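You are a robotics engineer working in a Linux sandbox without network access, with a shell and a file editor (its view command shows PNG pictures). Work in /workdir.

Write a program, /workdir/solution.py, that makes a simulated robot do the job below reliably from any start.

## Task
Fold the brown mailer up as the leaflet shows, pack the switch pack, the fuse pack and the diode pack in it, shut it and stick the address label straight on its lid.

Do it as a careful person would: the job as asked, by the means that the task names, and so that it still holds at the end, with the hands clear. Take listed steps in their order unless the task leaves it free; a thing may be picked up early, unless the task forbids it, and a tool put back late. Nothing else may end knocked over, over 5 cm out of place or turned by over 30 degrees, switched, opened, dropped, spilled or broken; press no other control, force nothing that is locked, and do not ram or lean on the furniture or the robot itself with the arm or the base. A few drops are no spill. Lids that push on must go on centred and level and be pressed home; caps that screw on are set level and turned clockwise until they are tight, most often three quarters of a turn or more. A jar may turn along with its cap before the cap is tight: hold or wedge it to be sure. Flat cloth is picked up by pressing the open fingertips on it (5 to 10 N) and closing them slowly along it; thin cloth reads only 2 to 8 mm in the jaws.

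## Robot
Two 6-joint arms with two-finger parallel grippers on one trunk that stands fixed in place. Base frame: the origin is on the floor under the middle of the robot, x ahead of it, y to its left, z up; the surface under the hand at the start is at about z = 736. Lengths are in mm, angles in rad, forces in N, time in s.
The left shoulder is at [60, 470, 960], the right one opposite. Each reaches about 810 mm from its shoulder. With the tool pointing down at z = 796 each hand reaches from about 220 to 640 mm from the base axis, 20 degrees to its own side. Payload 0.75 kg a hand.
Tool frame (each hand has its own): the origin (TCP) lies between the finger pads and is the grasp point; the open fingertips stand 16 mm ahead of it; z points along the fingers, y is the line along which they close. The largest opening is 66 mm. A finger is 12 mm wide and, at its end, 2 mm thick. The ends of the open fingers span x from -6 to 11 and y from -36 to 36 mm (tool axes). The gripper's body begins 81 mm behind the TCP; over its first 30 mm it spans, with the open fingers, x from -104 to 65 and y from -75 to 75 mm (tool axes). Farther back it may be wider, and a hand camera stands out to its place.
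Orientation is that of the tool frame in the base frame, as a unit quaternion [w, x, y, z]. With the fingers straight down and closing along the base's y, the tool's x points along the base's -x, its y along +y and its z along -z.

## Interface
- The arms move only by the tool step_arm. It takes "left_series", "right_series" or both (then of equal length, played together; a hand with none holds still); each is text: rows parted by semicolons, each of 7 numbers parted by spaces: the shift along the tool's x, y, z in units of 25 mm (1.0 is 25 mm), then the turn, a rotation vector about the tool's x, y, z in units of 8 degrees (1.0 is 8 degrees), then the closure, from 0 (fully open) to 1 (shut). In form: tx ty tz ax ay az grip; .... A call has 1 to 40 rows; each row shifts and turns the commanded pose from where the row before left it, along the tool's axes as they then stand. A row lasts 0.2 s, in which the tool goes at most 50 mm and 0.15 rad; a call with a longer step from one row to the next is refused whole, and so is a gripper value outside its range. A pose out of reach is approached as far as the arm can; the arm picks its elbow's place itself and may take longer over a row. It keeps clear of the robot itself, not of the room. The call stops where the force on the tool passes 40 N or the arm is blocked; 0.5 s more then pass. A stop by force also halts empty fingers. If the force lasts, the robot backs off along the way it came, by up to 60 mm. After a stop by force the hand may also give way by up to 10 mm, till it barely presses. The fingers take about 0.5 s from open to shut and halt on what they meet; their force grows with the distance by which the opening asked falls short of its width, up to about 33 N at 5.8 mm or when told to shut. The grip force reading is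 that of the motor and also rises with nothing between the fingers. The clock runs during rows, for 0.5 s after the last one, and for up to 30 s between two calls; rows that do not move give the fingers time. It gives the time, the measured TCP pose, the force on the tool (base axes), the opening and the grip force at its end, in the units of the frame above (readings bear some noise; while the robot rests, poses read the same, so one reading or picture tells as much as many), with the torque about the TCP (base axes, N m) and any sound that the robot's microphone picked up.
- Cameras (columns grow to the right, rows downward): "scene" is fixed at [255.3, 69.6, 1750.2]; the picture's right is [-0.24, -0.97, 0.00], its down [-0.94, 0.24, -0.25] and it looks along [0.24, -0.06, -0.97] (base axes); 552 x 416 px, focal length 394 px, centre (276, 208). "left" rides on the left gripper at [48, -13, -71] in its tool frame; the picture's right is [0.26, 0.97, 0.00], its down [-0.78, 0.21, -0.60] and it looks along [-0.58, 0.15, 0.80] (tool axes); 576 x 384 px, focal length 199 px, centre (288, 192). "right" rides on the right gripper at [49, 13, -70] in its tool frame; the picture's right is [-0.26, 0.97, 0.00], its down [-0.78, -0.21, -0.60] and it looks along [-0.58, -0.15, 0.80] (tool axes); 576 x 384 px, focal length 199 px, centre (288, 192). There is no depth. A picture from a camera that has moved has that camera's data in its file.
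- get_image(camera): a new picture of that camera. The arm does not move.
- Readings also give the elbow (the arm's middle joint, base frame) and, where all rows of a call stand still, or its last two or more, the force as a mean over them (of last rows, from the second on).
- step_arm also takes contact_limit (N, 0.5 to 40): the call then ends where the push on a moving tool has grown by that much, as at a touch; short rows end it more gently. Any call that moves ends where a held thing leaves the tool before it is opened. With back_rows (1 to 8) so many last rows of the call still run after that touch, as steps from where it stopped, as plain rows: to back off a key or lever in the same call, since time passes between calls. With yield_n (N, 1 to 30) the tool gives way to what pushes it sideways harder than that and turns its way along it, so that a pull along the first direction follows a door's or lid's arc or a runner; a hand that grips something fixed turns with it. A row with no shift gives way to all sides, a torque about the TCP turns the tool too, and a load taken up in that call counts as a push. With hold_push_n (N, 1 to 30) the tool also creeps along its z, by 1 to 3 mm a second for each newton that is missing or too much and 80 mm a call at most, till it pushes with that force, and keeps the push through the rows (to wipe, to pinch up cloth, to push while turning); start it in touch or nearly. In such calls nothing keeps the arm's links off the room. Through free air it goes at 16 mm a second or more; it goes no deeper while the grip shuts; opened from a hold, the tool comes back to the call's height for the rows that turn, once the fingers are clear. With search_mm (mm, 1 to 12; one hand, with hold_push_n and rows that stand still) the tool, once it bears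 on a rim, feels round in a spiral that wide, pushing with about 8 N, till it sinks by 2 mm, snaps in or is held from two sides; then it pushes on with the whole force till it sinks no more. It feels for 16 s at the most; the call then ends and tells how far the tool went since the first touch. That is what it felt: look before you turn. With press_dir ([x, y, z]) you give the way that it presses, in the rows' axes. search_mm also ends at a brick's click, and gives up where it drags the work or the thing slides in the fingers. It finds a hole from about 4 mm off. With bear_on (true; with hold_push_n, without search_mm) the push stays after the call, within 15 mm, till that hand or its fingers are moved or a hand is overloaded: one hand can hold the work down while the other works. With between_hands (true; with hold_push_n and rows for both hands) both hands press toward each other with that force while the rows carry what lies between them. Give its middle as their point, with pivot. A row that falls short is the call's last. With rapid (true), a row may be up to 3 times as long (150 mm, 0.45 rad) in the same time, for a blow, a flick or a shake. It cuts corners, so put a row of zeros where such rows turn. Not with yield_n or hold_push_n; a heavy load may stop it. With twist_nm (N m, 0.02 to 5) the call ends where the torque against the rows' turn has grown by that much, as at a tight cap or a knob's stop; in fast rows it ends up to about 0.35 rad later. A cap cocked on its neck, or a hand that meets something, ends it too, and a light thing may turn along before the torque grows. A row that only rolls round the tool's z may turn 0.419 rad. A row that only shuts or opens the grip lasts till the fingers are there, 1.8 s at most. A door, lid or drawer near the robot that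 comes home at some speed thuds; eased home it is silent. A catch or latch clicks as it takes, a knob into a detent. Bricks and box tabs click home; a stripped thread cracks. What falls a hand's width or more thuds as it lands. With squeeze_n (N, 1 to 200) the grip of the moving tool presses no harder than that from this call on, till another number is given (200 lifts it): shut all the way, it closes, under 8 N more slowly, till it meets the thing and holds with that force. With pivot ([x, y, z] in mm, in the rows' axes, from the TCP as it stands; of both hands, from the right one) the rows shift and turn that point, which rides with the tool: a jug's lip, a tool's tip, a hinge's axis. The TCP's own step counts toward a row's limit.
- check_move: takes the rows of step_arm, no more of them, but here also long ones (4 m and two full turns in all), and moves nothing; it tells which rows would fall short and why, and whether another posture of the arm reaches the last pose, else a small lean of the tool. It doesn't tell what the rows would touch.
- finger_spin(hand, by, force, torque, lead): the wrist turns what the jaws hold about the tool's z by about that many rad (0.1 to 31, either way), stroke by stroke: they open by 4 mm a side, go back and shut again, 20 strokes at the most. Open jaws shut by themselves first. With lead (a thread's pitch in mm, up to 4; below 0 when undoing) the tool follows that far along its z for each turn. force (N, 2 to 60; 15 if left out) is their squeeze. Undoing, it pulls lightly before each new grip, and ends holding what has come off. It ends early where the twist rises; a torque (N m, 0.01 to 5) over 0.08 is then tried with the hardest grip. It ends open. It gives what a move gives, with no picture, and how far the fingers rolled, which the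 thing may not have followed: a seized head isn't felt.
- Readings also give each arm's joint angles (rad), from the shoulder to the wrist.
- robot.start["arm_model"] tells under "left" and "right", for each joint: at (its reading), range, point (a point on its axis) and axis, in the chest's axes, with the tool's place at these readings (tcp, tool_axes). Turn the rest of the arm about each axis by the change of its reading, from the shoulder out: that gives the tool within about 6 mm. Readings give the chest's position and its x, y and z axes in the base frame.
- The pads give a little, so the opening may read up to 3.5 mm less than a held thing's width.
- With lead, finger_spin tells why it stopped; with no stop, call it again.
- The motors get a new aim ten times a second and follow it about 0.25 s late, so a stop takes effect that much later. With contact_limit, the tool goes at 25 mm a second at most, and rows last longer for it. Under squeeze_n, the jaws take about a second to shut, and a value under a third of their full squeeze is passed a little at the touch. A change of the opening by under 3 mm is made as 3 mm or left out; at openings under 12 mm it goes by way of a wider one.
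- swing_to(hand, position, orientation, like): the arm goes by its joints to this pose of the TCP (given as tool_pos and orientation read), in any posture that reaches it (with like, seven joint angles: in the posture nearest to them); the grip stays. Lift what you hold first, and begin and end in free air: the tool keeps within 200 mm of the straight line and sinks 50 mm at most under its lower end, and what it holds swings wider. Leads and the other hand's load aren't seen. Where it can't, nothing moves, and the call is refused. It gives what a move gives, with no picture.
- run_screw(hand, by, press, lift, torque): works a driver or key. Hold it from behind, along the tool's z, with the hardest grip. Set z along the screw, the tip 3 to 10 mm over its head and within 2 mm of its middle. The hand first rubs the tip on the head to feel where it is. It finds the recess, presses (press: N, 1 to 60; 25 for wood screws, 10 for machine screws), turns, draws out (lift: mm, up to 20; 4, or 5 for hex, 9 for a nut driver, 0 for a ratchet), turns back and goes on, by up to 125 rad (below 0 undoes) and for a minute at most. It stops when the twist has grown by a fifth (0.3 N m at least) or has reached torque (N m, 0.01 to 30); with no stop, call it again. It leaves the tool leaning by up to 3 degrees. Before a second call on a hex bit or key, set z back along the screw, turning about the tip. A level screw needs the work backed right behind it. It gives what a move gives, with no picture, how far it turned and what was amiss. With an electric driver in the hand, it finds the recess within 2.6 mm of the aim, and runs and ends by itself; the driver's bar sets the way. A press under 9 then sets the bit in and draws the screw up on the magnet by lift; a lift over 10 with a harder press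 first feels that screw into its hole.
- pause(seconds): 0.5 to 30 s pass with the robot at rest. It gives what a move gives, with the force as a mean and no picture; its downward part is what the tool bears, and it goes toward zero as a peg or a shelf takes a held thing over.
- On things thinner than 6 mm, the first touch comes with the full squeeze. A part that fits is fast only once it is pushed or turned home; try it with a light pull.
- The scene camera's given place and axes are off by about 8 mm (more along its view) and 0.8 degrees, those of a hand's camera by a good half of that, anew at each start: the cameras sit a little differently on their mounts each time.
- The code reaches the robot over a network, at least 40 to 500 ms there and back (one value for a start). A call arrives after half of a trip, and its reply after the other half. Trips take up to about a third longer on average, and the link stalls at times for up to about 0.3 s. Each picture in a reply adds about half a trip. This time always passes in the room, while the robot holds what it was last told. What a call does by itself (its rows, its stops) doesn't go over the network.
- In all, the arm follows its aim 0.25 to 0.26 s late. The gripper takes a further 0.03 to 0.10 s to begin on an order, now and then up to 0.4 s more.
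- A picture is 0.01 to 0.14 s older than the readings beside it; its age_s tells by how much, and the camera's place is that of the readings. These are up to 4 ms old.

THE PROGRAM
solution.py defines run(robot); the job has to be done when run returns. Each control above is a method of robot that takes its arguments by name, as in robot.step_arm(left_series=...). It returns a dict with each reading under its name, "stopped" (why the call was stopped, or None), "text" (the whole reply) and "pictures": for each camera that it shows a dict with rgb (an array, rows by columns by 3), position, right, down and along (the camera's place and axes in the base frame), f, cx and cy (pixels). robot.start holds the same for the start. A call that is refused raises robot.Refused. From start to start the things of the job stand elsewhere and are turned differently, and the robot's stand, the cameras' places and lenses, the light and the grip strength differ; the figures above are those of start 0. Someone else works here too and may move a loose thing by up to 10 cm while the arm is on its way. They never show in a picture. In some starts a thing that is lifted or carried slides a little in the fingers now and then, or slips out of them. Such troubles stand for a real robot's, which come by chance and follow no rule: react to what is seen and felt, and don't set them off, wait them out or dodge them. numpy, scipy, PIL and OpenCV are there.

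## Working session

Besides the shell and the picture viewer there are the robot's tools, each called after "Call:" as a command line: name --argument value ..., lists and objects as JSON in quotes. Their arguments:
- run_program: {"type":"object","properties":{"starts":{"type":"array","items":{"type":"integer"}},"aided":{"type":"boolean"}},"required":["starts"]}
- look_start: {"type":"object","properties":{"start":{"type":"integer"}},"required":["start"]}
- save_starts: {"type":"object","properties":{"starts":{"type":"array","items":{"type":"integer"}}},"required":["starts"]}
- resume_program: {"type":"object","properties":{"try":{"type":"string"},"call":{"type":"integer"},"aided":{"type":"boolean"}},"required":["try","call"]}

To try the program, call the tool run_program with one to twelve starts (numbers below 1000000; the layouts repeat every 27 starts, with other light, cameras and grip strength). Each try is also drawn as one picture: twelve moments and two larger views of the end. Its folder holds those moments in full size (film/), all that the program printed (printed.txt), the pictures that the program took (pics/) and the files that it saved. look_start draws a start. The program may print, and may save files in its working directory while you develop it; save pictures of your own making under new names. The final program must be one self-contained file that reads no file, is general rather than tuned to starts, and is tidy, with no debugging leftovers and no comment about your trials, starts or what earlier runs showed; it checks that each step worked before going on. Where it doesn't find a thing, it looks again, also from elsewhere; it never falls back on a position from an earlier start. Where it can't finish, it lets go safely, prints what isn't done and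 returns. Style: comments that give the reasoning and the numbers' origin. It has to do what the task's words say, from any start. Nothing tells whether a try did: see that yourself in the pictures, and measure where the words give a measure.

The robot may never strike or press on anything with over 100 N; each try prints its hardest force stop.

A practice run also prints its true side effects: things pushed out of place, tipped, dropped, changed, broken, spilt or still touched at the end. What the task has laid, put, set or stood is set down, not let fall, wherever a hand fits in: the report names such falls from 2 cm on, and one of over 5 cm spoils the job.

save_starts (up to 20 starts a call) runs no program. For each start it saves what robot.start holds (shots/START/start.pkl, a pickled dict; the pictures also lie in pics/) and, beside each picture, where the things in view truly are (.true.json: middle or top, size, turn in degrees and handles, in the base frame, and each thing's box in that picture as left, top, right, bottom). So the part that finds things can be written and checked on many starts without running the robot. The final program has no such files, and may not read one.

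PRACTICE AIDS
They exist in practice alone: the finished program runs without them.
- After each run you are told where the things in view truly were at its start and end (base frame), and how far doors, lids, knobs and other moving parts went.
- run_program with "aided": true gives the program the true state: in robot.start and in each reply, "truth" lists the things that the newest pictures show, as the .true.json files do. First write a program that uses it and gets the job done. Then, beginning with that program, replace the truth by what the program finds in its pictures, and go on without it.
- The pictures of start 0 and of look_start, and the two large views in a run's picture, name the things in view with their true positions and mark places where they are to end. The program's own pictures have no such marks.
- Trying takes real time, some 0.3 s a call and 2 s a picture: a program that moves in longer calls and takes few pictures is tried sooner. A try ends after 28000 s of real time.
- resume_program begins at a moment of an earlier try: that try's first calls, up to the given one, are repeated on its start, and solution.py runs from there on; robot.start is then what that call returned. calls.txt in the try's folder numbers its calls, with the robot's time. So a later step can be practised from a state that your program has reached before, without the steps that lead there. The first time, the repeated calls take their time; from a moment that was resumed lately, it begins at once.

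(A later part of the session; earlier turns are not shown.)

```bash
cd /workdir && cat > /tmp/t8.py <<'E'
__name__='x'
exec(open('/workdir/dev/feas.py').read())
# packs where they lie mid-job, moved by 50..100 mm: how many can still be fetched?
R=np.random.default_rng(1); tot=Counter()
for l in open('/tmp/rollstates.txt'):
    L,f=l.split(); b=fix(bench(f)); out=Counter()
    for name in PACKS:
        home=b.things[name]; b.want(name)
        suitable=taking(name,b.errand(TRAY,name).strokes[0].ways); anyhow=taking(name,any_grips()); n=0
        for _ in range(200):
            a=R.uniform(0,2*np.pi); p=shift(R.uniform(40,100)*np.array([np.cos(a),np.sin(a),0]))@home@turn(Z,R.uniform(-30,30)); ball=np.array([[*p[:2,3],b.rig.table_z,38]])
            if not(b.room.clearance(ball)>0 and b.room.from_edge[b.room.cells(ball[0])]>40): continue
            b.things[name]=p; n+=1
            if b.within_reach(name,suitable): k='ok'
            elif b.within_reach(name,anyhow) and b.new_place(name,anyhow,suitable,60,360): k='carry'
            elif b.new_place(name,pressing(NOWHERE,[PACK_HEIGHT*Z],push=-9*Z),anyhow,50,0): k='draw'
            elif b.within_reach(name,anyhow) and b.new_place(name,anyhow,suitable,160,360): k='carryfar'
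            elif b.new_place(name,pressing(NOWHERE,[PACK_HEIGHT*Z],(),-9*Z,(22,32,43,54,68)),anyhow,50,0): k='flat'
            elif b.new_place(name,pressing(NOWHERE,[PACK_HEIGHT*Z],(),-9*Z,(22,32,43,54,68)),anyhow,100,0): k='flatfar'
            else:
                k='touch' if b.within_reach(name,pressing(NOWHERE,[PACK_HEIGHT*Z],(),-9*Z,(22,32,43,54,68))) else 'no'
                print('    ',L,name,k,p[:2,3].round(),round(yaw_of(p)),'sh',[round(norm(p[:2,3]-a.shoulder[:2])) for a in b.rig.arms],'clear',round(float(b.room.clearance(ball)))+38)
            out[k]+=1
            if n==8: break
        b.things[name]=home
    tot+=out
print(tot)
E
python3 build.py >/dev/null; cmp solution.py /tmp/final_163.py; time python3 /tmp/t8.py
```

```text
     0 diode pack no [625.  29.] 175 sh [716, 754] clear 56
     15 diode pack no [732. 156.] 152 sh [742, 919] clear 118
     15 diode pack no [733. 112.] 144 sh [762, 890] clear 75
     15 diode pack no [655.  71.] 112 sh [717, 804] clear 50
     15 diode pack no [707. 136.] 166 sh [729, 886] clear 104
     19 diode pack no [674.  64.] 107 sh [736, 814] clear 71
     19 diode pack touch [650.  57.] 106 sh [720, 792] clear 52
     19 diode pack no [685.  50.] 99 sh [753, 813] clear 68
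     19 diode pack no [703.  70.] 134 sh [757, 840] clear 96
     19 diode pack touch [662.  67.] 93 sh [724, 807] clear 68
     19 diode pack touch [663. 114.] 127 sh [700, 839] clear 108
     25 diode pack no [655.  -5.] 75 sh [761, 755] clear 126
Counter({'ok': 553, 'carry': 44, 'draw': 37, 'no': 9, 'touch': 3, 'flatfar': 2})
real	0m38.096s
user	0m35.704s
sys	0m2.603s
```

```bash
cd /workdir/dev && python3 sheet.py 6 0.55 $(ls ../runs/163_start204/pics/*_scene.png | sort -t/ -k5 -n | tail -24 | awk 'NR%2') $(ls ../runs/163_start209/pics/*_scene.png | sort -t/ -k5 -n | tail -60 | awk 'NR%5==1')
```

```text
(no output)
```

View /workdir/v/s.png

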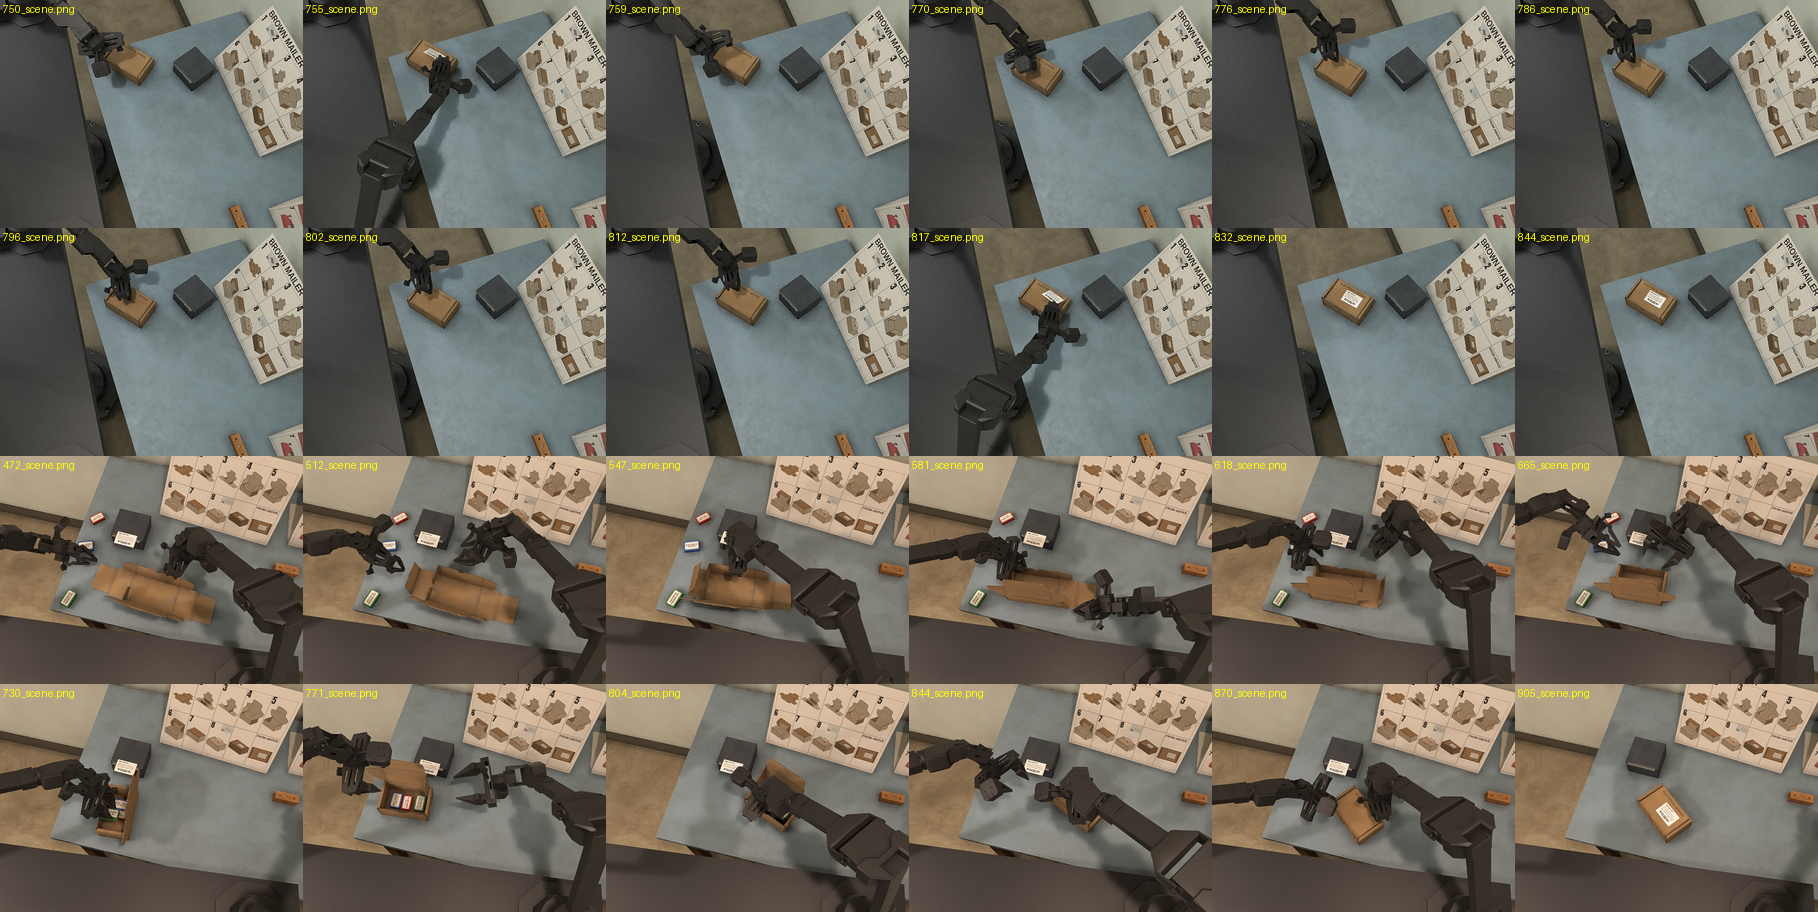

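```bash
cd /workdir && for f in runs/1[3-5]*/log.txt; do s=${f##*start}; s=${s%/*}; L=$((s%27)); grep -h "DELIVER [0-9]* label" $f | sed "s|^|L$L ${f#runs/} |;s/.log.txt//" | cut -c1-170; done | sort -V | grep "^L15\|^L20\|r R@" | head -20; awk '$1>=790 && $1<=850' runs/163_start209/calls.txt | awk '{printf "%s:%s%s ",$1,int($2),substr($4,1,1)}'; cat > /tmp/t9.py <<'E'
__name__='x'
exec(open('/workdir/dev/feas.py').read())
E
cd dev; python3 - <<'E'
from PIL import Image
import glob
ims=[Image.open(f'/workdir/runs/163_start204/pics/{n}_scene.png').crop((140,50,340,200)).resize((600,450),3) for n in (755,817)]
fs=[f for f in sorted(glob.glob('/workdir/runs/163_start209/pics/8[2-6]?_scene.png'))]; print([f[-13:-10] for f in fs])
o=Image.new('RGB',(1800,450+300))
for i,m in enumerate(ims): o.paste(m,(600*i,0))
for i,f in enumerate(fs[1::2][:6]): o.paste(Image.open(f).crop((90,70,390,370)),(300*i,450))
o.save('/workdir/v/s.png')
E
```

```text
L7 142_start61 663 1339s DELIVER 636 label pick644r R@[44,-12,64] az-58 el14 r87 f0 L@[-4,16,65] az150 el68 r180 f0 seen[17, -1]/1 [16,-5,65]/1/3
L15 131_start69 720 1397s DELIVER 683 label pick692r seen[-1, 2]/-3 [14,1,65]/-1/3 @713
L15 145_start150 814 1702s DELIVER 763 label D pick792l L@[-8,-12,63] az-134 el10 r271 f0 R@[40,16,64] az90 el68 r180 f0 seen[19, 7]/-0 [18,5,65]/-1/3
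L20 145_start155 999 2155s DELIVER 999 label False [-292,332,76]/-2/0
L20 145_start155 1006 2178s DELIVER 1006 label False [-262,336,76]/-3/0
L20 145_start155 1013 2201s DELIVER 1013 label False [-263,335,76]/-2/0
L20 145_start155 1020 2224s DELIVER 1020 label False [-277,325,76]/-0/0
L20 145_start155 1027 2248s DELIVER 1027 label False [-261,336,76]/-3/0
L20 145_start155 1034 2270s DELIVER 1034 label False [-263,335,76]/-2/0
L20 155_start182 939 1678s DELIVER 909 label pick918l L@[-8,-12,65] az-120 el10 r272 f0 R@[40,16,65] az90 el68 r180 f0 seen[19, 5]/0 [20,5,64]/-0/3
790:1498s 791:1500s 792:1500g 793:1500g 794:1500g 795:1508s 796:1508g 797:1508g 798:1508g 799:1510s 800:1511s 801:1512s 802:1513s 803:1515s 804:1516s 805:1516g 806:1516g 807:1518s 808:1519s 809:1520s 810:1521s 811:1530s 812:1532s 813:1534s 814:1536s 815:1539s 816:1541s 817:1541g 818:1541g 819:1541g 820:1577s 821:1577g 822:1583s 823:1587s 824:1587g 825:1587g 826:1587g 827:1601s 828:1601g 829:1602g 830:1602g 831:1603s 832:1604s 833:1606s 834:1607s 835:1608s 836:1609s 837:1610s 838:1612s 839:1613g 840:1613g 841:1613g 842:1615s 843:1615g 844:1616g 845:1616g 846:1618s 847:1618g 848:1619g 849:1619g 850:1621s ['823', '832', '844', '848', '851', '855', '866']
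```

```bash
cd /workdir && cmp solution.py /tmp/final_163.py && echo same && wc -l solution.py && grep -n -i -E "truth|open\(|pickle|imwrite|\.save\(|trial|start [0-9]+" solution.py | head -20
```

```text
same
3009 solution.py
826:        trial = mailer.at(lying(*near, yaw))
829:            corners = (view.ground(view.project(trial.corners(name)), near[2]) - near)[:, :2]
928:            trials = [(by, varied(mailer, bend, by) if by else mailer) for by in np.arange(-reach, reach + 1, 2.5)]
930:            mailer = max((likeness(views, trial) - price * min(SURPRISE, by ** 2 / slack), by, trial)
931:                         for by, trial in trials if trial)[2]
```

Call:
run_program --starts '[213,214,215,216,217,218,219,220,221,222,223,224]'

```text
start 213: the program ran to its end; ended at 1364 s after 728 calls; force stops 0; side effects: none; picture: runs/164_start213/film.png
truly, at the start (base frame, mm): brown mailer middle [357.0, -58.0, 737.0], turned 139.0 degrees; switch pack middle [356.0, 373.0, 744.0], turned -177.0 degrees; brown mailer inside top [354.0, -61.0, 739.0], turned 139.0 degrees; fuse pack middle [246.0, 251.0, 744.0], turned 73.0 degrees; diode pack middle [215.0, 326.0, 744.0], turned -83.0 degrees; address label middle [490.0, 290.0, 811.0], turned -71.0 degrees; brown mailer right outer wall middle [269.0, 17.0, 737.0], turned to -0.0 degrees (shut 90.0, open 0.0); brown mailer right wall top middle [243.0, 40.0, 737.0], turned to -0.0 degrees (shut 90.0, open 0.0); brown mailer right front ear middle [332.0, 70.0, 737.0], turned to -0.0 degrees (shut 90.0, open 0.0); brown mailer right inner wall middle [217.0, 62.0, 737.0], turned to -0.0 degrees (shut 90.0, open 0.0); brown mailer right back ear middle [226.0, -53.0, 737.0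], turned to 0.0 degrees (shut 90.0, open 0.0); brown mailer front wall middle [410.0, 4.0, 737.0], turned to 0.0 degrees (shut 90.0, open 0.0); brown mailer back wall middle [302.0, -121.0, 737.0], turned to -0.0 degrees (shut 90.0, open 0.0); label feeder middle [546.0, 310.0, 773.0], turned -71.0 degrees; brown mailer right lid wing middle [177.0, -121.0, 737.0], turned to 0.0 degrees (shut 90.0, open 0.0); brown mailer lid middle [249.0, -183.0, 737.0], turned to -0.0 degrees (shut 90.0, open 0.0)
truly, at the end (base frame, mm): address label middle [472.0, -130.0, 800.0], turned -130.0 degrees; case cover middle [488.0, -560.0, 795.0], turned -85.0 degrees; thumb screw middle [465.0, -460.0, 794.0], turned -85.0 degrees; torch body middle [488.0, -560.0, 773.0], turned -85.0 degrees; scrap tray middle [366.0, -768.0, 748.0], turned -85.0 degrees; label feeder middle [546.0, 310.0, 773.0], turned -71.0 degrees; dead battery middle [566.0, -757.0, 751.0], turned -79.0 degrees
truly, parts that move: brown mailer right outer wall turns from 90 (shut) to 0 (open) degrees: -0 at the start, -0.1 to 90.4 on the way, 89.6 at the end; brown mailer right wall top turns from 90 (shut) to 0 (open) degrees: -0 at the start, -0 to 140.1 on the way, 82.5 at the end; brown mailer right front ear turns from 90 (shut) to 0 (open) degrees: -0 at the start, -1.6 to 124.6 on the way, 89.4 at the end; brown mailer right inner wall turns from 90 (shut) to 0 (open) degrees: -0 at the start, -0 to 100.4 on the way, 96.8 at the end; brown mailer right back ear turns from 90 (shut) to 0 (open) degrees: 0 at the start, -0.9 to 145.1 on the way, 89.5 at the end; brown mailer front wall turns from 90 (shut) to 0 (open) degrees: 0 at the start, 0 to 135.7 on the way, 89.2 at the end; brown mailer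 back wall turns from 90 (shut) to 0 (open) degrees: -0 at the start, -0 to 139 on the way, 91.2 at the end; brown mailer right lid wing turns from 90 (shut) to 0 (open) degrees: 0 at the start, 0 to 161.1 on the way, 90.8 at the end
The mailer is packed, shut and labelled.
The label is 0 degrees off straight.

start 214: the program ran to its end; ended at 1706 s after 861 calls; force stops 0; side effects: none; picture: runs/164_start214/film.png
truly, at the start (base frame, mm): brown mailer middle [262.0, -189.0, 741.0], turned -125.0 degrees; switch pack middle [292.0, 118.0, 748.0], turned 124.0 degrees; brown mailer inside top [265.0, -191.0, 743.0], turned -125.0 degrees; fuse pack middle [269.0, 33.0, 748.0], turned -149.0 degrees; diode pack middle [483.0, -74.0, 748.0], turned 64.0 degrees; address label middle [424.0, 85.0, 815.0], turned -111.0 degrees; brown mailer lid middle [396.0, -284.0, 741.0], turned to -0.0 degrees (shut 90.0, open 0.0); brown mailer back wall middle [330.0, -237.0, 741.0], turned to -0.0 degrees (shut 90.0, open 0.0); brown mailer left lid wing middle [451.0, -206.0, 741.0], turned to 0.0 degrees (shut 90.0, open 0.0); brown mailer left back ear middle [387.0, -152.0, 741.0], turned to 0.0 degrees (shut 90.0, open 0.0); brown mailer right lid wing middle [341.0, -361.0, 741.0], turned to 0.0 degrees (shut 90.0, open 0.0); brown mailer right back ear middle [269.0, -320.0, 741.0], turned to 0.0 degrees (shut 90.0, open 0.0); brown mailer tuck flap middle [460.0, -328.0, 741.0], turned to -0.0 degrees (shut 90.0, open 0.0); brown mailer left outer wall middle [328.0, -95.0, 741.0], turned to -0.0 degrees (shut 90.0, open 0.0); brown mailer left front ear middle [254.0, -58.0, 741.0], turned to -0.0 degrees (shut 90.0, open 0.0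); brown mailer right outer wall middle [196.0, -283.0, 741.0], turned to -0.0 degrees (shut 90.0, open 0.0)
truly, at the end (base frame, mm): address label middle [345.0, -214.0, 804.0], turned -132.0 degrees; thumb screw middle [293.0, -696.0, 798.0], turned -100.0 degrees; case cover middle [289.0, -799.0, 799.0], turned -100.0 degrees; grip clip middle [342.0, -772.0, 783.0], turned -100.0 degrees; torch body middle [289.0, -799.0, 776.0], turned -100.0 degrees; leaflet middle [573.0, -855.0, 872.0], turned -100.0 degrees; brown mailer right wall top middle [303.0, -257.0, 805.0], turned to 82.7 degrees (shut 90.0, open 0.0); brown mailer right outer wall middle [300.0, -259.0, 773.0], turned to 89.6 degrees (shut 90.0, open 0.0); brown mailer right lid wing middle [309.0, -252.0, 779.0], turned to 89.9 degrees (shut 90.0, open 0.0); brown mailer right inner wall middle [305.0, -254.0, 774.0], turned to 96.6 degrees (shut 90.0, open 0.0)
truly, parts that move: brown mailer lid turns from 90 (shut) to 0 (open) degrees: -0 at the start, -0.7 to 91.5 on the way, 91.4 at the end; brown mailer back wall turns from 90 (shut) to 0 (open) degrees: -0 at the start, -0 to 139.5 on the way, 91.2 at the end; brown mailer left lid wing turns from 90 (shut) to 0 (open) degrees: 0 at the start, -3.2 to 161.2 on the way, 90.9 at the end; brown mailer left back ear turns from 90 (shut) to 0 (open) degrees: 0 at the start, -0.9 to 144.7 on the way, 89.4 at the end; brown mailer right lid wing turns from 90 (shut) to 0 (open) degrees: 0 at the start, 0 to 159.9 on the way, 89.9 at the end; brown mailer right back ear turns from 90 (shut) to 0 (open) degrees: 0 at the start, -6.8 to 141 on the way, 89.5 at the end; brown mailer tuck flap turns from 90 (shut) to 0 (open) degrees: -0 at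 the start, -0 to 88.2 on the way, 88.2 at the end; brown mailer left outer wall turns from 90 (shut) to 0 (open) degrees: -0 at the start, -0 to 90.4 on the way, 89.6 at the end
While trying to roll the right side in: there is no free place on the table where the arms can do this.
The mailer is packed, shut and labelled.
The label is 1 degrees off straight.

start 215: the program ran to its end; ended at 1342 s after 637 calls; force stops 0; side effects: none; picture: runs/164_start215/film.png
truly, at the start (base frame, mm): brown mailer middle [393.0, -179.0, 740.0], turned 62.0 degrees; switch pack middle [274.0, 100.0, 747.0], turned -16.0 degrees; brown mailer inside top [389.0, -177.0, 742.0], turned 62.0 degrees; fuse pack middle [387.0, 74.0, 747.0], turned 133.0 degrees; diode pack middle [295.0, 185.0, 747.0], turned 109.0 degrees; address label middle [459.0, 171.0, 814.0], turned -86.0 degrees; brown mailer back wall middle [319.0, -140.0, 740.0], turned to -0.0 degrees (shut 90.0, open 0.0); brown mailer right lid wing middle [292.0, -18.0, 740.0], turned to 0.0 degrees (shut 90.0, open 0.0); brown mailer lid middle [248.0, -102.0, 740.0], turned to -0.0 degrees (shut 90.0, open 0.0); label feeder middle [519.0, 176.0, 776.0], turned -86.0 degrees; brown mailer right back ear middle [369.0, -50.0, 740.0], turned to 0.0 degrees (shut 90.0, open 0.0); brown mailer left back ear middle [273.0, -232.0, 740.0], turned to 0.0 degrees (shut 90.0, open 0.0); brown mailer left lid wing middle [203.0, -186.0, 740.0], turned to 0.0 degrees (shut 90.0, open 0.0); brown mailer right outer wall middle [447.0, -78.0, 740.0], turned to -0.0 degrees (shut 90.0, open 0.0); brown mailer left outer wall middle [339.0, -281.0, 740.0], turned to -0.0 degrees (shut 90.0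, open 0.0); brown mailer right inner wall middle [479.0, -17.0, 740.0], turned to -0.0 degrees (shut 90.0, open 0.0)
truly, at the end (base frame, mm): address label middle [441.0, -106.0, 803.0], turned -134.0 degrees; thumb screw middle [469.0, -600.0, 797.0], turned -85.0 degrees; thumb screw middle [482.0, -741.0, 797.0], turned -85.0 degrees; case cover middle [493.0, -700.0, 798.0], turned -85.0 degrees; torch body middle [493.0, -700.0, 775.0], turned -85.0 degrees; grip clip middle [537.0, -660.0, 782.0], turned -85.0 degrees; scrap tray middle [372.0, -908.0, 751.0], turned -85.0 degrees; label feeder middle [519.0, 176.0, 776.0], turned -86.0 degrees
truly, parts that move: brown mailer back wall turns from 90 (shut) to 0 (open) degrees: -0 at the start, -0 to 139.6 on the way, 91.2 at the end; brown mailer right lid wing turns from 90 (shut) to 0 (open) degrees: 0 at the start, 0 to 160.1 on the way, 90.1 at the end; brown mailer lid turns from 90 (shut) to 0 (open) degrees: -0 at the start, -1.2 to 91.5 on the way, 91.5 at the end; brown mailer right back ear turns from 90 (shut) to 0 (open) degrees: 0 at the start, -1 to 147.7 on the way, 89.4 at the end; brown mailer left back ear turns from 90 (shut) to 0 (open) degrees: 0 at the start, -7.1 to 143.9 on the way, 89.4 at the end; brown mailer left lid wing turns from 90 (shut) to 0 (open) degrees: 0 at the start, -3.2 to 160.5 on the way, 90.5 at the end; brown mailer right outer wall turns from 90 (shut) to 0 (open) degrees: -0 at the start, -0 to 90.4 on the way, 89.6 at the end; brown mailer left outer wall turns from 90 (shut) to 0 (open) degrees: -0 at the start, -0 to 90.4 on the way, 89.6 at the end
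While trying to roll the right side in: it has not worked.
The mailer is packed, shut and labelled.
The label is 0 degrees off straight.

start 216: the program ran to its end; ended at 1433 s after 733 calls; force stops 0; side effects: none; picture: runs/164_start216/film.png
truly, at the start (base frame, mm): brown mailer middle [406.0, -111.0, 733.0], turned -129.0 degrees; switch pack middle [404.0, 105.0, 739.0], turned 121.0 degrees; brown mailer inside top [409.0, -113.0, 734.0], turned -129.0 degrees; fuse pack middle [424.0, 185.0, 739.0], turned -158.0 degrees; diode pack middle [598.0, 109.0, 739.0], turned -28.0 degrees; address label middle [674.0, 129.0, 806.0], turned -113.0 degrees; brown mailer front wall middle [342.0, -59.0, 733.0], turned to 0.0 degrees (shut 90.0, open 0.0); brown mailer right front ear middle [279.0, -140.0, 733.0], turned to -0.0 degrees (shut 90.0, open 0.0); brown mailer right outer wall middle [334.0, -200.0, 733.0], turned to -0.0 degrees (shut 90.0, open 0.0); brown mailer left front ear middle [407.0, 20.0, 733.0], turned to -0.0 degrees (shut 90.0, open 0.0); brown mailer right wall top middle [312.0, -228.0, 733.0], turned to -0.0 degrees (shut 90.0, open 0.0); brown mailer back wall middle [471.0, -163.0, 733.0], turned to -0.0 degrees (shut 90.0, open 0.0); brown mailer left outer wall middle [479.0, -21.0, 733.0], turned to -0.0 degrees (shut 90.0, open 0.0); brown mailer right back ear middle [405.0, -242.0, 733.0], turned to 0.0 degrees (shut 90.0, open 0.0); brown mailer right inner wall middle [291.0, -254.0, 733.0], turned to -0.0 degrees (shut 90.0, open 0.0); brown mailer left wall top middle [501.0, 6.0, 733.0], turned to -0.0 degrees (shut 90.0, open 0.0)
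truly, at the end (base frame, mm): address label middle [437.0, -127.0, 795.0], turned -129.0 degrees; thumb screw middle [447.0, -608.0, 790.0], turned -99.0 degrees; thumb screw middle [425.0, -748.0, 790.0], turned -99.0 degrees; case cover middle [446.0, -710.0, 791.0], turned -99.0 degrees; torch body middle [446.0, -710.0, 768.0], turned -99.0 degrees; grip clip middle [498.0, -683.0, 774.0], turned -99.0 degrees; scrap tray middle [277.0, -882.0, 744.0], turned -99.0 degrees; dead battery middle [473.0, -920.0, 746.0], turned -93.0 degrees
truly, parts that move: brown mailer front wall turns from 90 (shut) to 0 (open) degrees: 0 at the start, -0.3 to 135.1 on the way, 89.2 at the end; brown mailer right front ear turns from 90 (shut) to 0 (open) degrees: -0 at the start, -1.4 to 130.9 on the way, 89.5 at the end; brown mailer right outer wall turns from 90 (shut) to 0 (open) degrees: -0 at the start, -0 to 90.4 on the way, 89.6 at the end; brown mailer left front ear turns from 90 (shut) to 0 (open) degrees: -0 at the start, -1.4 to 125.9 on the way, 89.4 at the end; brown mailer right wall top turns from 90 (shut) to 0 (open) degrees: -0 at the start, -0.1 to 139.3 on the way, 81.9 at the end; brown mailer back wall turns from 90 (shut) to 0 (open) degrees: -0 at the start, -0 to 139.5 on the way, 91.2 at the end; brown mailer left outer wall turns from 90 (shut) to 0 (open) degrees: -0 at the start, -0 to 90.4 on the way, 89.6 at the end; brown mailer right back ear turns from 90 (shut) to 0 (open) degrees: 0 at the start, -0.9 to 140 on the way, 89.5 at the end
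The mailer is packed, shut and labelled.
The label is 0 degrees off straight.

start 217: the program ran to its end; ended at 1375 s after 715 calls; force stops 0; side effects: none; picture: runs/164_start217/film.png
truly, at the start (base frame, mm): brown mailer middle [359.0, -201.0, 739.0], turned -116.0 degrees; switch pack middle [248.0, 161.0, 745.0], turned -8.0 degrees; brown mailer inside top [362.0, -203.0, 740.0], turned -116.0 degrees; fuse pack middle [252.0, -14.0, 745.0], turned -22.0 degrees; diode pack middle [378.0, 100.0, 745.0], turned -116.0 degrees; address label middle [458.0, 163.0, 813.0], turned -57.0 degrees; brown mailer front wall middle [284.0, -165.0, 739.0], turned to 0.0 degrees (shut 90.0, open 0.0); label feeder middle [509.0, 195.0, 775.0], turned -57.0 degrees; brown mailer left front ear middle [330.0, -73.0, 739.0], turned to -0.0 degrees (shut 90.0, open 0.0); brown mailer left outer wall middle [409.0, -97.0, 739.0], turned to -0.0 degrees (shut 90.0, open 0.0); brown mailer left inner wall middle [438.0, -35.0, 739.0], turned to -0.0 degrees (shut 90.0, open 0.0); brown mailer left wall top middle [424.0, -66.0, 739.0], turned to -0.0 degrees (shut 90.0, open 0.0); brown mailer right front ear middle [241.0, -258.0, 739.0], turned to -0.0 degrees (shut 90.0, open 0.0); brown mailer back wall middle [434.0, -237.0, 739.0], turned to -0.0 degrees (shut 90.0, open 0.0); brown mailer left back ear middle [477.0, -144.0, 739.0], turned to 0.0 degrees (shut 90.0, open 0.0); brown mailer right outer wall middle [309.0, -305.0, 739.0], turned to -0.0 degrees (shut 90.0, open 0.0)
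truly, at the end (base frame, mm): address label middle [442.0, -119.0, 801.0], turned -90.0 degrees; thumb screw middle [462.0, -595.0, 796.0], turned -82.0 degrees; thumb screw middle [481.0, -736.0, 796.0], turned -82.0 degrees; case cover middle [490.0, -695.0, 797.0], turned -82.0 degrees; torch body middle [490.0, -695.0, 774.0], turned -82.0 degrees; grip clip middle [532.0, -653.0, 781.0], turned -82.0 degrees; label feeder middle [509.0, 195.0, 775.0], turned -57.0 degrees; scrap tray middle [378.0, -907.0, 750.0], turned -82.0 degrees
truly, parts that move: brown mailer front wall turns from 90 (shut) to 0 (open) degrees: 0 at the start, 0 to 136.1 on the way, 89.2 at the end; brown mailer left front ear turns from 90 (shut) to 0 (open) degrees: -0 at the start, -2 to 131.7 on the way, 89.4 at the end; brown mailer left outer wall turns from 90 (shut) to 0 (open) degrees: -0 at the start, -0 to 90.4 on the way, 89.6 at the end; brown mailer left inner wall turns from 90 (shut) to 0 (open) degrees: -0 at the start, -0 to 103.3 on the way, 84.6 at the end; brown mailer left wall top turns from 90 (shut) to 0 (open) degrees: -0 at the start, -0.1 to 148.9 on the way, 94.8 at the end; brown mailer right front ear turns from 90 (shut) to 0 (open) degrees: -0 at the start, -2 to 126 on the way, 89.4 at the end; brown mailer back wall turns from 90 (shut) to 0 (open) degrees: -0 at the start, -0 to 139.6 on the way, 91.2 at the end; brown mailer left back ear turns from 90 (shut) to 0 (open) degrees: 0 at the start, -6.9 to 146.2 on the way, 89.4 at the end
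The mailer is packed, shut and labelled.
The label is 0 degrees off straight.

start 218: the program ran to its end; ended at 1296 s after 620 calls; force stops 0; side effects: none; picture: runs/164_start218/film.png
truly, at the start (base frame, mm): brown mailer middle [334.0, -116.0, 742.0], turned -86.0 degrees; switch pack middle [418.0, 158.0, 748.0], turned 167.0 degrees; brown mailer inside top [338.0, -116.0, 743.0], turned -86.0 degrees; fuse pack middle [510.0, 154.0, 748.0], turned 154.0 degrees; diode pack middle [340.0, 193.0, 748.0], turned -176.0 degrees; address label middle [586.0, 145.0, 815.0], turned -88.0 degrees; brown mailer front wall middle [251.0, -123.0, 742.0], turned to 0.0 degrees (shut 90.0, open 0.0); brown mailer right outer wall middle [343.0, -231.0, 742.0], turned to -0.0 degrees (shut 90.0, open 0.0); brown mailer back wall middle [417.0, -110.0, 742.0], turned to -0.0 degrees (shut 90.0, open 0.0); brown mailer right front ear middle [260.0, -225.0, 742.0], turned to -0.0 degrees (shut 90.0, open 0.0); brown mailer right back ear middle [423.0, -212.0, 742.0], turned to 0.0 degrees (shut 90.0, open 0.0); brown mailer right wall top middle [345.0, -266.0, 742.0], turned to -0.0 degrees (shut 90.0, open 0.0); brown mailer left outer wall middle [325.0, -2.0, 742.0], turned to -0.0 degrees (shut 90.0, open 0.0); brown mailer left front ear middle [244.0, -21.0, 742.0], turned to -0.0 degrees (shut 90.0, open 0.0); brown mailer left back ear middle [407.0, -8.0, 742.0], turned to 0.0 degrees (shut 90.0, open 0.0); brown mailer right inner wall middle [348.0, -300.0, 742.0], turned to -0.0 degrees (shut 90.0, open 0.0)
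truly, at the end (base frame, mm): address label middle [422.0, -128.0, 804.0], turned -135.0 degrees; thumb screw middle [288.0, -681.0, 799.0], turned -104.0 degrees; thumb screw middle [322.0, -543.0, 799.0], turned -104.0 degrees; case cover middle [312.0, -645.0, 800.0], turned -104.0 degrees; grip clip middle [367.0, -622.0, 783.0], turned -104.0 degrees; torch body middle [312.0, -645.0, 777.0], turned -104.0 degrees; dead battery middle [323.0, -856.0, 755.0], turned -98.0 degrees; scrap tray middle [130.0, -802.0, 753.0], turned -104.0 degrees; leaflet middle [591.0, -720.0, 873.0], turned -104.0 degrees
truly, parts that move: brown mailer front wall turns from 90 (shut) to 0 (open) degrees: 0 at the start, -0.2 to 136.6 on the way, 89.2 at the end; brown mailer right outer wall turns from 90 (shut) to 0 (open) degrees: -0 at the start, -0.1 to 90.4 on the way, 89.6 at the end; brown mailer back wall turns from 90 (shut) to 0 (open) degrees: -0 at the start, -0 to 139 on the way, 91.2 at the end; brown mailer right front ear turns from 90 (shut) to 0 (open) degrees: -0 at the start, -2.6 to 126.8 on the way, 89.4 at the end; brown mailer right back ear turns from 90 (shut) to 0 (open) degrees: 0 at the start, -6.4 to 145.2 on the way, 89.4 at the end; brown mailer right wall top turns from 90 (shut) to 0 (open) degrees: -0 at the start, -0 to 141.6 on the way, 84.3 at the end; brown mailer left outer wall turns from 90 (shut) to 0 (open) degrees: -0 at the start, -0 to 90.4 on the way, 89.6 at the end; brown mailer left front ear turns from 90 (shut) to 0 (open) degrees: -0 at the start, -2.6 to 122.7 on the way, 89.4 at the end
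While trying to make room: the fingers have not closed squarely on the switch pack.
The mailer is packed, shut and labelled.
The label is 1 degrees off straight.

start 219: the program ran to its end; ended at 1542 s after 768 calls; force stops 0; side effects: none; picture: runs/164_start219/film.png
truly, at the start (base frame, mm): brown mailer middle [399.0, -246.0, 747.0], turned 127.0 degrees; switch pack middle [320.0, 92.0, 754.0], turned -71.0 degrees; brown mailer inside top [395.0, -248.0, 749.0], turned 127.0 degrees; fuse pack middle [334.0, -12.0, 754.0], turned -93.0 degrees; diode pack middle [455.0, 13.0, 754.0], turned 143.0 degrees; address label middle [518.0, -1.0, 821.0], turned -92.0 degrees; brown mailer front wall middle [464.0, -196.0, 747.0], turned to 0.0 degrees (shut 90.0, open 0.0); brown mailer back wall middle [332.0, -296.0, 747.0], turned to -0.0 degrees (shut 90.0, open 0.0); brown mailer left outer wall middle [468.0, -338.0, 747.0], turned to -0.0 degrees (shut 90.0, open 0.0); brown mailer left front ear middle [526.0, -278.0, 747.0], turned to -0.0 degrees (shut 90.0, open 0.0); brown mailer left back ear middle [396.0, -377.0, 747.0], turned to 0.0 degrees (shut 90.0, open 0.0); brown mailer left wall top middle [489.0, -365.0, 747.0], turned to -0.0 degrees (shut 90.0, open 0.0); brown mailer right outer wall middle [329.0, -154.0, 747.0], turned to -0.0 degrees (shut 90.0, open 0.0); brown mailer right front ear middle [402.0, -115.0, 747.0], turned to -0.0 degrees (shut 90.0, open 0.0); brown mailer right back ear middle [272.0, -213.0, 747.0], turned to 0.0 degrees (shut 90.0, open 0.0); brown mailer left inner wall middle [510.0, -392.0, 747.0], turned to -0.0 degrees (shut 90.0, open 0.0)
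truly, at the end (base frame, mm): address label middle [392.0, -155.0, 810.0], turned -132.0 degrees; thumb screw middle [326.0, -693.0, 804.0], turned -99.0 degrees; case cover middle [324.0, -796.0, 805.0], turned -99.0 degrees; grip clip middle [377.0, -768.0, 789.0], turned -99.0 degrees; torch body middle [324.0, -796.0, 782.0], turned -99.0 degrees; leaflet middle [609.0, -848.0, 878.0], turned -99.0 degrees
truly, parts that move: brown mailer front wall turns from 90 (shut) to 0 (open) degrees: 0 at the start, 0 to 136.8 on the way, 89.2 at the end; brown mailer back wall turns from 90 (shut) to 0 (open) degrees: -0 at the start, -0 to 139.5 on the way, 91.2 at the end; brown mailer left outer wall turns from 90 (shut) to 0 (open) degrees: -0 at the start, -0 to 90.4 on the way, 89.6 at the end; brown mailer left front ear turns from 90 (shut) to 0 (open) degrees: -0 at the start, -2.8 to 145.6 on the way, 89.4 at the end; brown mailer left back ear turns from 90 (shut) to 0 (open) degrees: 0 at the start, -1 to 141.9 on the way, 89.4 at the end; brown mailer left wall top turns from 90 (shut) to 0 (open) degrees: -0 at the start, -0 to 148.7 on the way, 90.9 at the end; brown mailer right outer wall turns from 90 (shut) to 0 (open) degrees: -0 at the start, -0 to 90.4 on the way, 89.6 at the end; brown mailer right front ear turns from 90 (shut) to 0 (open) degrees: -0 at the start, -2.8 to 131.3 on the way, 89.4 at the end
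While trying to press the right side home: it has not worked.
While trying to pack the switch pack: the switch pack is not where it was.
While trying to fold the right wing: it has not worked.
The mailer is packed, shut and labelled.
The label is 0 degrees off straight.

start 220: the program ran to its end; ended at 1337 s after 664 calls; force stops 0; side effects: none; picture: runs/164_start220/film.png
truly, at the start (base frame, mm): brown mailer middle [322.0, -100.0, 742.0], turned -86.0 degrees; switch pack middle [298.0, 217.0, 748.0], turned 76.0 degrees; brown mailer inside top [326.0, -100.0, 743.0], turned -86.0 degrees; fuse pack middle [603.0, 42.0, 748.0], turned -175.0 degrees; diode pack middle [426.0, 206.0, 748.0], turned -70.0 degrees; address label middle [550.0, 168.0, 816.0], turned -89.0 degrees; brown mailer left inner wall middle [308.0, 83.0, 742.0], turned to -0.0 degrees (shut 90.0, open 0.0); brown mailer back wall middle [405.0, -94.0, 742.0], turned to -0.0 degrees (shut 90.0, open 0.0); brown mailer left wall top middle [311.0, 49.0, 742.0], turned to -0.0 degrees (shut 90.0, open 0.0); brown mailer front wall middle [240.0, -107.0, 742.0], turned to 0.0 degrees (shut 90.0, open 0.0); brown mailer left outer wall middle [314.0, 14.0, 742.0], turned to -0.0 degrees (shut 90.0, open 0.0); brown mailer left back ear middle [396.0, 8.0, 742.0], turned to 0.0 degrees (shut 90.0, open 0.0); brown mailer right outer wall middle [331.0, -215.0, 742.0], turned to -0.0 degrees (shut 90.0, open 0.0); brown mailer right back ear middle [411.0, -196.0, 742.0], turned to 0.0 degrees (shut 90.0, open 0.0); brown mailer left front ear middle [233.0, -4.0, 742.0], turned to -0.0 degrees (shut 90.0, open 0.0); brown mailer lid middle [486.0, -88.0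, 742.0], turned to -0.0 degrees (shut 90.0, open 0.0)
truly, at the end (base frame, mm): brown mailer middle [418.0, -137.0, 742.0], turned -132.0 degrees; address label middle [403.0, -153.0, 804.0], turned -133.0 degrees; thumb screw middle [363.0, -696.0, 799.0], turned -98.0 degrees; thumb screw middle [383.0, -555.0, 799.0], turned -98.0 degrees; case cover middle [383.0, -658.0, 800.0], turned -98.0 degrees; torch body middle [383.0, -658.0, 777.0], turned -98.0 degrees; grip clip middle [435.0, -629.0, 784.0], turned -98.0 degrees; scrap tray middle [218.0, -833.0, 753.0], turned -98.0 degrees; dead battery middle [415.0, -867.0, 755.0], turned -92.0 degrees; leaflet middle [668.0, -704.0, 873.0], turned -98.0 degrees
truly, parts that move: brown mailer left inner wall turns from 90 (shut) to 0 (open) degrees: -0 at the start, -0 to 96 on the way, 84.5 at the end; brown mailer back wall turns from 90 (shut) to 0 (open) degrees: -0 at the start, -0 to 139.2 on the way, 91.2 at the end; brown mailer left wall top turns from 90 (shut) to 0 (open) degrees: -0 at the start, -0 to 148.1 on the way, 94.9 at the end; brown mailer front wall turns from 90 (shut) to 0 (open) degrees: 0 at the start, 0 to 136.2 on the way, 89.2 at the end; brown mailer left outer wall turns from 90 (shut) to 0 (open) degrees: -0 at the start, -0 to 90.4 on the way, 89.6 at the end; brown mailer left back ear turns from 90 (shut) to 0 (open) degrees: 0 at the start, -1 to 142.8 on the way, 89.4 at the end; brown mailer right outer wall turns from 90 (shut) to 0 (open) degrees: -0 at the start, -0.4 to 90.4 on the way, 89.6 at the end; brown mailer right back ear turns from 90 (shut) to 0 (open) degrees: 0 at the start, -6.7 to 145.5 on the way, 89.5 at the end
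The mailer is packed, shut and labelled.
The label is 0 degrees off straight.

start 221: the program ran to its end; ended at 1525 s after 748 calls; force stops 0; side effects: none; picture: runs/164_start221/film.png
truly, at the start (base frame, mm): brown mailer middle [483.0, -221.0, 745.0], turned -131.0 degrees; switch pack middle [357.0, 49.0, 752.0], turned 148.0 degrees; brown mailer inside top [486.0, -223.0, 747.0], turned -131.0 degrees; fuse pack middle [453.0, 124.0, 752.0], turned 171.0 degrees; diode pack middle [320.0, 213.0, 752.0], turned -158.0 degrees; address label middle [577.0, 152.0, 819.0], turned -78.0 degrees; brown mailer front wall middle [421.0, -167.0, 745.0], turned to 0.0 degrees (shut 90.0, open 0.0); brown mailer right front ear middle [355.0, -245.0, 745.0], turned to -0.0 degrees (shut 90.0, open 0.0); brown mailer left front ear middle [488.0, -90.0, 745.0], turned to -0.0 degrees (shut 90.0, open 0.0); brown mailer right outer wall middle [408.0, -308.0, 745.0], turned to -0.0 degrees (shut 90.0, open 0.0); brown mailer right wall top middle [386.0, -334.0, 745.0], turned to -0.0 degrees (shut 90.0, open 0.0); brown mailer right inner wall middle [364.0, -360.0, 745.0], turned to -0.0 degrees (shut 90.0, open 0.0); brown mailer left outer wall middle [558.0, -133.0, 745.0], turned to -0.0 degrees (shut 90.0, open 0.0); brown mailer back wall middle [546.0, -275.0, 745.0], turned to -0.0 degrees (shut 90.0, open 0.0); brown mailer right back ear middle [478.0, -352.0, 745.0], turned to 0.0 degrees (shut 90.0, open 0.0); brown mailer left wall top middle [581.0, -107.0, 745.0], turned to -0.0 degrees (shut 90.0, open 0.0)
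truly, at the end (base frame, mm): address label middle [414.0, -138.0, 808.0], turned -129.0 degrees; thumb screw middle [514.0, -593.0, 802.0], turned -87.0 degrees; thumb screw middle [522.0, -735.0, 802.0], turned -87.0 degrees; case cover middle [534.0, -694.0, 803.0], turned -87.0 degrees; torch body middle [534.0, -694.0, 780.0], turned -87.0 degrees; grip clip middle [579.0, -655.0, 787.0], turned -87.0 degrees; scrap tray middle [406.0, -898.0, 756.0], turned -87.0 degrees
truly, parts that move: brown mailer front wall turns from 90 (shut) to 0 (open) degrees: 0 at the start, -0.2 to 135.6 on the way, 89.2 at the end; brown mailer right front ear turns from 90 (shut) to 0 (open) degrees: -0 at the start, -1.4 to 127.9 on the way, 89.4 at the end; brown mailer left front ear turns from 90 (shut) to 0 (open) degrees: -0 at the start, -1.5 to 131.1 on the way, 89.4 at the end; brown mailer right outer wall turns from 90 (shut) to 0 (open) degrees: -0 at the start, -0 to 90.4 on the way, 89.6 at the end; brown mailer right wall top turns from 90 (shut) to 0 (open) degrees: -0 at the start, -0.1 to 138.7 on the way, 82.9 at the end; brown mailer right inner wall turns from 90 (shut) to 0 (open) degrees: -0 at the start, -0 to 100 on the way, 96.3 at the end; brown mailer left outer wall turns from 90 (shut) to 0 (open) degrees: -0 at the start, -0.3 to 90.4 on the way, 89.6 at the end; brown mailer back wall turns from 90 (shut) to 0 (open) degrees: -0 at the start, -0 to 139.7 on the way, 91.2 at the end
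While trying to pack the diode pack: the fingers have not closed squarely on the diode pack.
The mailer is packed, shut and labelled.
The label is 1 degrees off straight.

start 222: the program ran to its end; ended at 1614 s after 817 calls; force stops 0; side effects: none; picture: runs/164_start222/film.png
truly, at the start (base frame, mm): brown mailer middle [338.0, -195.0, 741.0], turned -117.0 degrees; switch pack middle [288.0, 94.0, 747.0], turned 85.0 degrees; brown mailer inside top [341.0, -197.0, 742.0], turned -117.0 degrees; fuse pack middle [426.0, 105.0, 747.0], turned 38.0 degrees; diode pack middle [302.0, 19.0, 747.0], turned -14.0 degrees; address label middle [504.0, 43.0, 815.0], turned -66.0 degrees; brown mailer left inner wall middle [422.0, -32.0, 741.0], turned to -0.0 degrees (shut 90.0, open 0.0); brown mailer left front ear middle [313.0, -66.0, 741.0], turned to -0.0 degrees (shut 90.0, open 0.0); brown mailer left wall top middle [407.0, -62.0, 741.0], turned to -0.0 degrees (shut 90.0, open 0.0); label feeder middle [559.0, 68.0, 777.0], turned -66.0 degrees; brown mailer back wall middle [412.0, -233.0, 741.0], turned to -0.0 degrees (shut 90.0, open 0.0); brown mailer right outer wall middle [285.0, -297.0, 741.0], turned to -0.0 degrees (shut 90.0, open 0.0); brown mailer right back ear middle [363.0, -324.0, 741.0], turned to 0.0 degrees (shut 90.0, open 0.0); brown mailer left outer wall middle [391.0, -93.0, 741.0], turned to -0.0 degrees (shut 90.0, open 0.0); brown mailer front wall middle [264.0, -157.0, 741.0], turned to 0.0 degrees (shut 90.0, open 0.0); brown mailer right wall top middle [269.0, -328.0, 741.0], turned to -0.0 degrees (shut 90.0, open 0.0)
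truly, at the end (base frame, mm): address label middle [350.0, -175.0, 803.0], turned -141.0 degrees; thumb screw middle [425.0, -698.0, 798.0], turned -93.0 degrees; case cover middle [435.0, -800.0, 799.0], turned -93.0 degrees; thumb screw middle [419.0, -839.0, 798.0], turned -93.0 degrees; grip clip middle [484.0, -766.0, 783.0], turned -93.0 degrees; torch body middle [435.0, -800.0, 776.0], turned -93.0 degrees
truly, parts that move: brown mailer left inner wall turns from 90 (shut) to 0 (open) degrees: -0 at the start, -0 to 95.6 on the way, 84.5 at the end; brown mailer left front ear turns from 90 (shut) to 0 (open) degrees: -0 at the start, -2.2 to 146.8 on the way, 89.4 at the end; brown mailer left wall top turns from 90 (shut) to 0 (open) degrees: -0 at the start, -0.1 to 144.2 on the way, 94.8 at the end; brown mailer back wall turns from 90 (shut) to 0 (open) degrees: -0 at the start, -0 to 137.2 on the way, 91.2 at the end; brown mailer right outer wall turns from 90 (shut) to 0 (open) degrees: -0 at the start, -0 to 90.4 on the way, 89.6 at the end; brown mailer right back ear turns from 90 (shut) to 0 (open) degrees: 0 at the start, -3.7 to 134.2 on the way, 89.5 at the end; brown mailer left outer wall turns from 90 (shut) to 0 (open) degrees: -0 at the start, -0 to 90.4 on the way, 89.6 at the end; brown mailer front wall turns from 90 (shut) to 0 (open) degrees: 0 at the start, 0 to 136.2 on the way, 89.2 at the end
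While trying to pack the switch pack: the switch pack is not where it was.
The mailer is packed, shut and labelled.
The label is 1 degrees off straight.

start 223: the program ran to its end; ended at 1330 s after 660 calls; force stops 0; side effects: none; picture: runs/164_start223/film.png
truly, at the start (base frame, mm): brown mailer middle [351.0, -141.0, 739.0], turned -96.0 degrees; switch pack middle [277.0, 38.0, 745.0], turned -58.0 degrees; brown mailer inside top [355.0, -141.0, 740.0], turned -96.0 degrees; fuse pack middle [323.0, 204.0, 745.0], turned -1.0 degrees; diode pack middle [436.0, 105.0, 745.0], turned -26.0 degrees; address label middle [576.0, 47.0, 813.0], turned -91.0 degrees; brown mailer left inner wall middle [371.0, 42.0, 739.0], turned to -0.0 degrees (shut 90.0, open 0.0); brown mailer left wall top middle [367.0, 8.0, 739.0], turned to -0.0 degrees (shut 90.0, open 0.0); brown mailer left outer wall middle [363.0, -27.0, 739.0], turned to -0.0 degrees (shut 90.0, open 0.0); brown mailer left front ear middle [281.0, -31.0, 739.0], turned to -0.0 degrees (shut 90.0, open 0.0); brown mailer left back ear middle [443.0, -48.0, 739.0], turned to 0.0 degrees (shut 90.0, open 0.0); brown mailer front wall middle [269.0, -132.0, 739.0], turned to 0.0 degrees (shut 90.0, open 0.0); label feeder middle [636.0, 45.0, 775.0], turned -91.0 degrees; brown mailer right front ear middle [259.0, -234.0, 739.0], turned to -0.0 degrees (shut 90.0, open 0.0); brown mailer left lid wing middle [525.0, -64.0, 739.0], turned to 0.0 degrees (shut 90.0, open 0.0); brown mailer right outer wall middle [339.0, -255.0, 739.0], turned to -0.0 degrees (shut 90.0, open 0.0)
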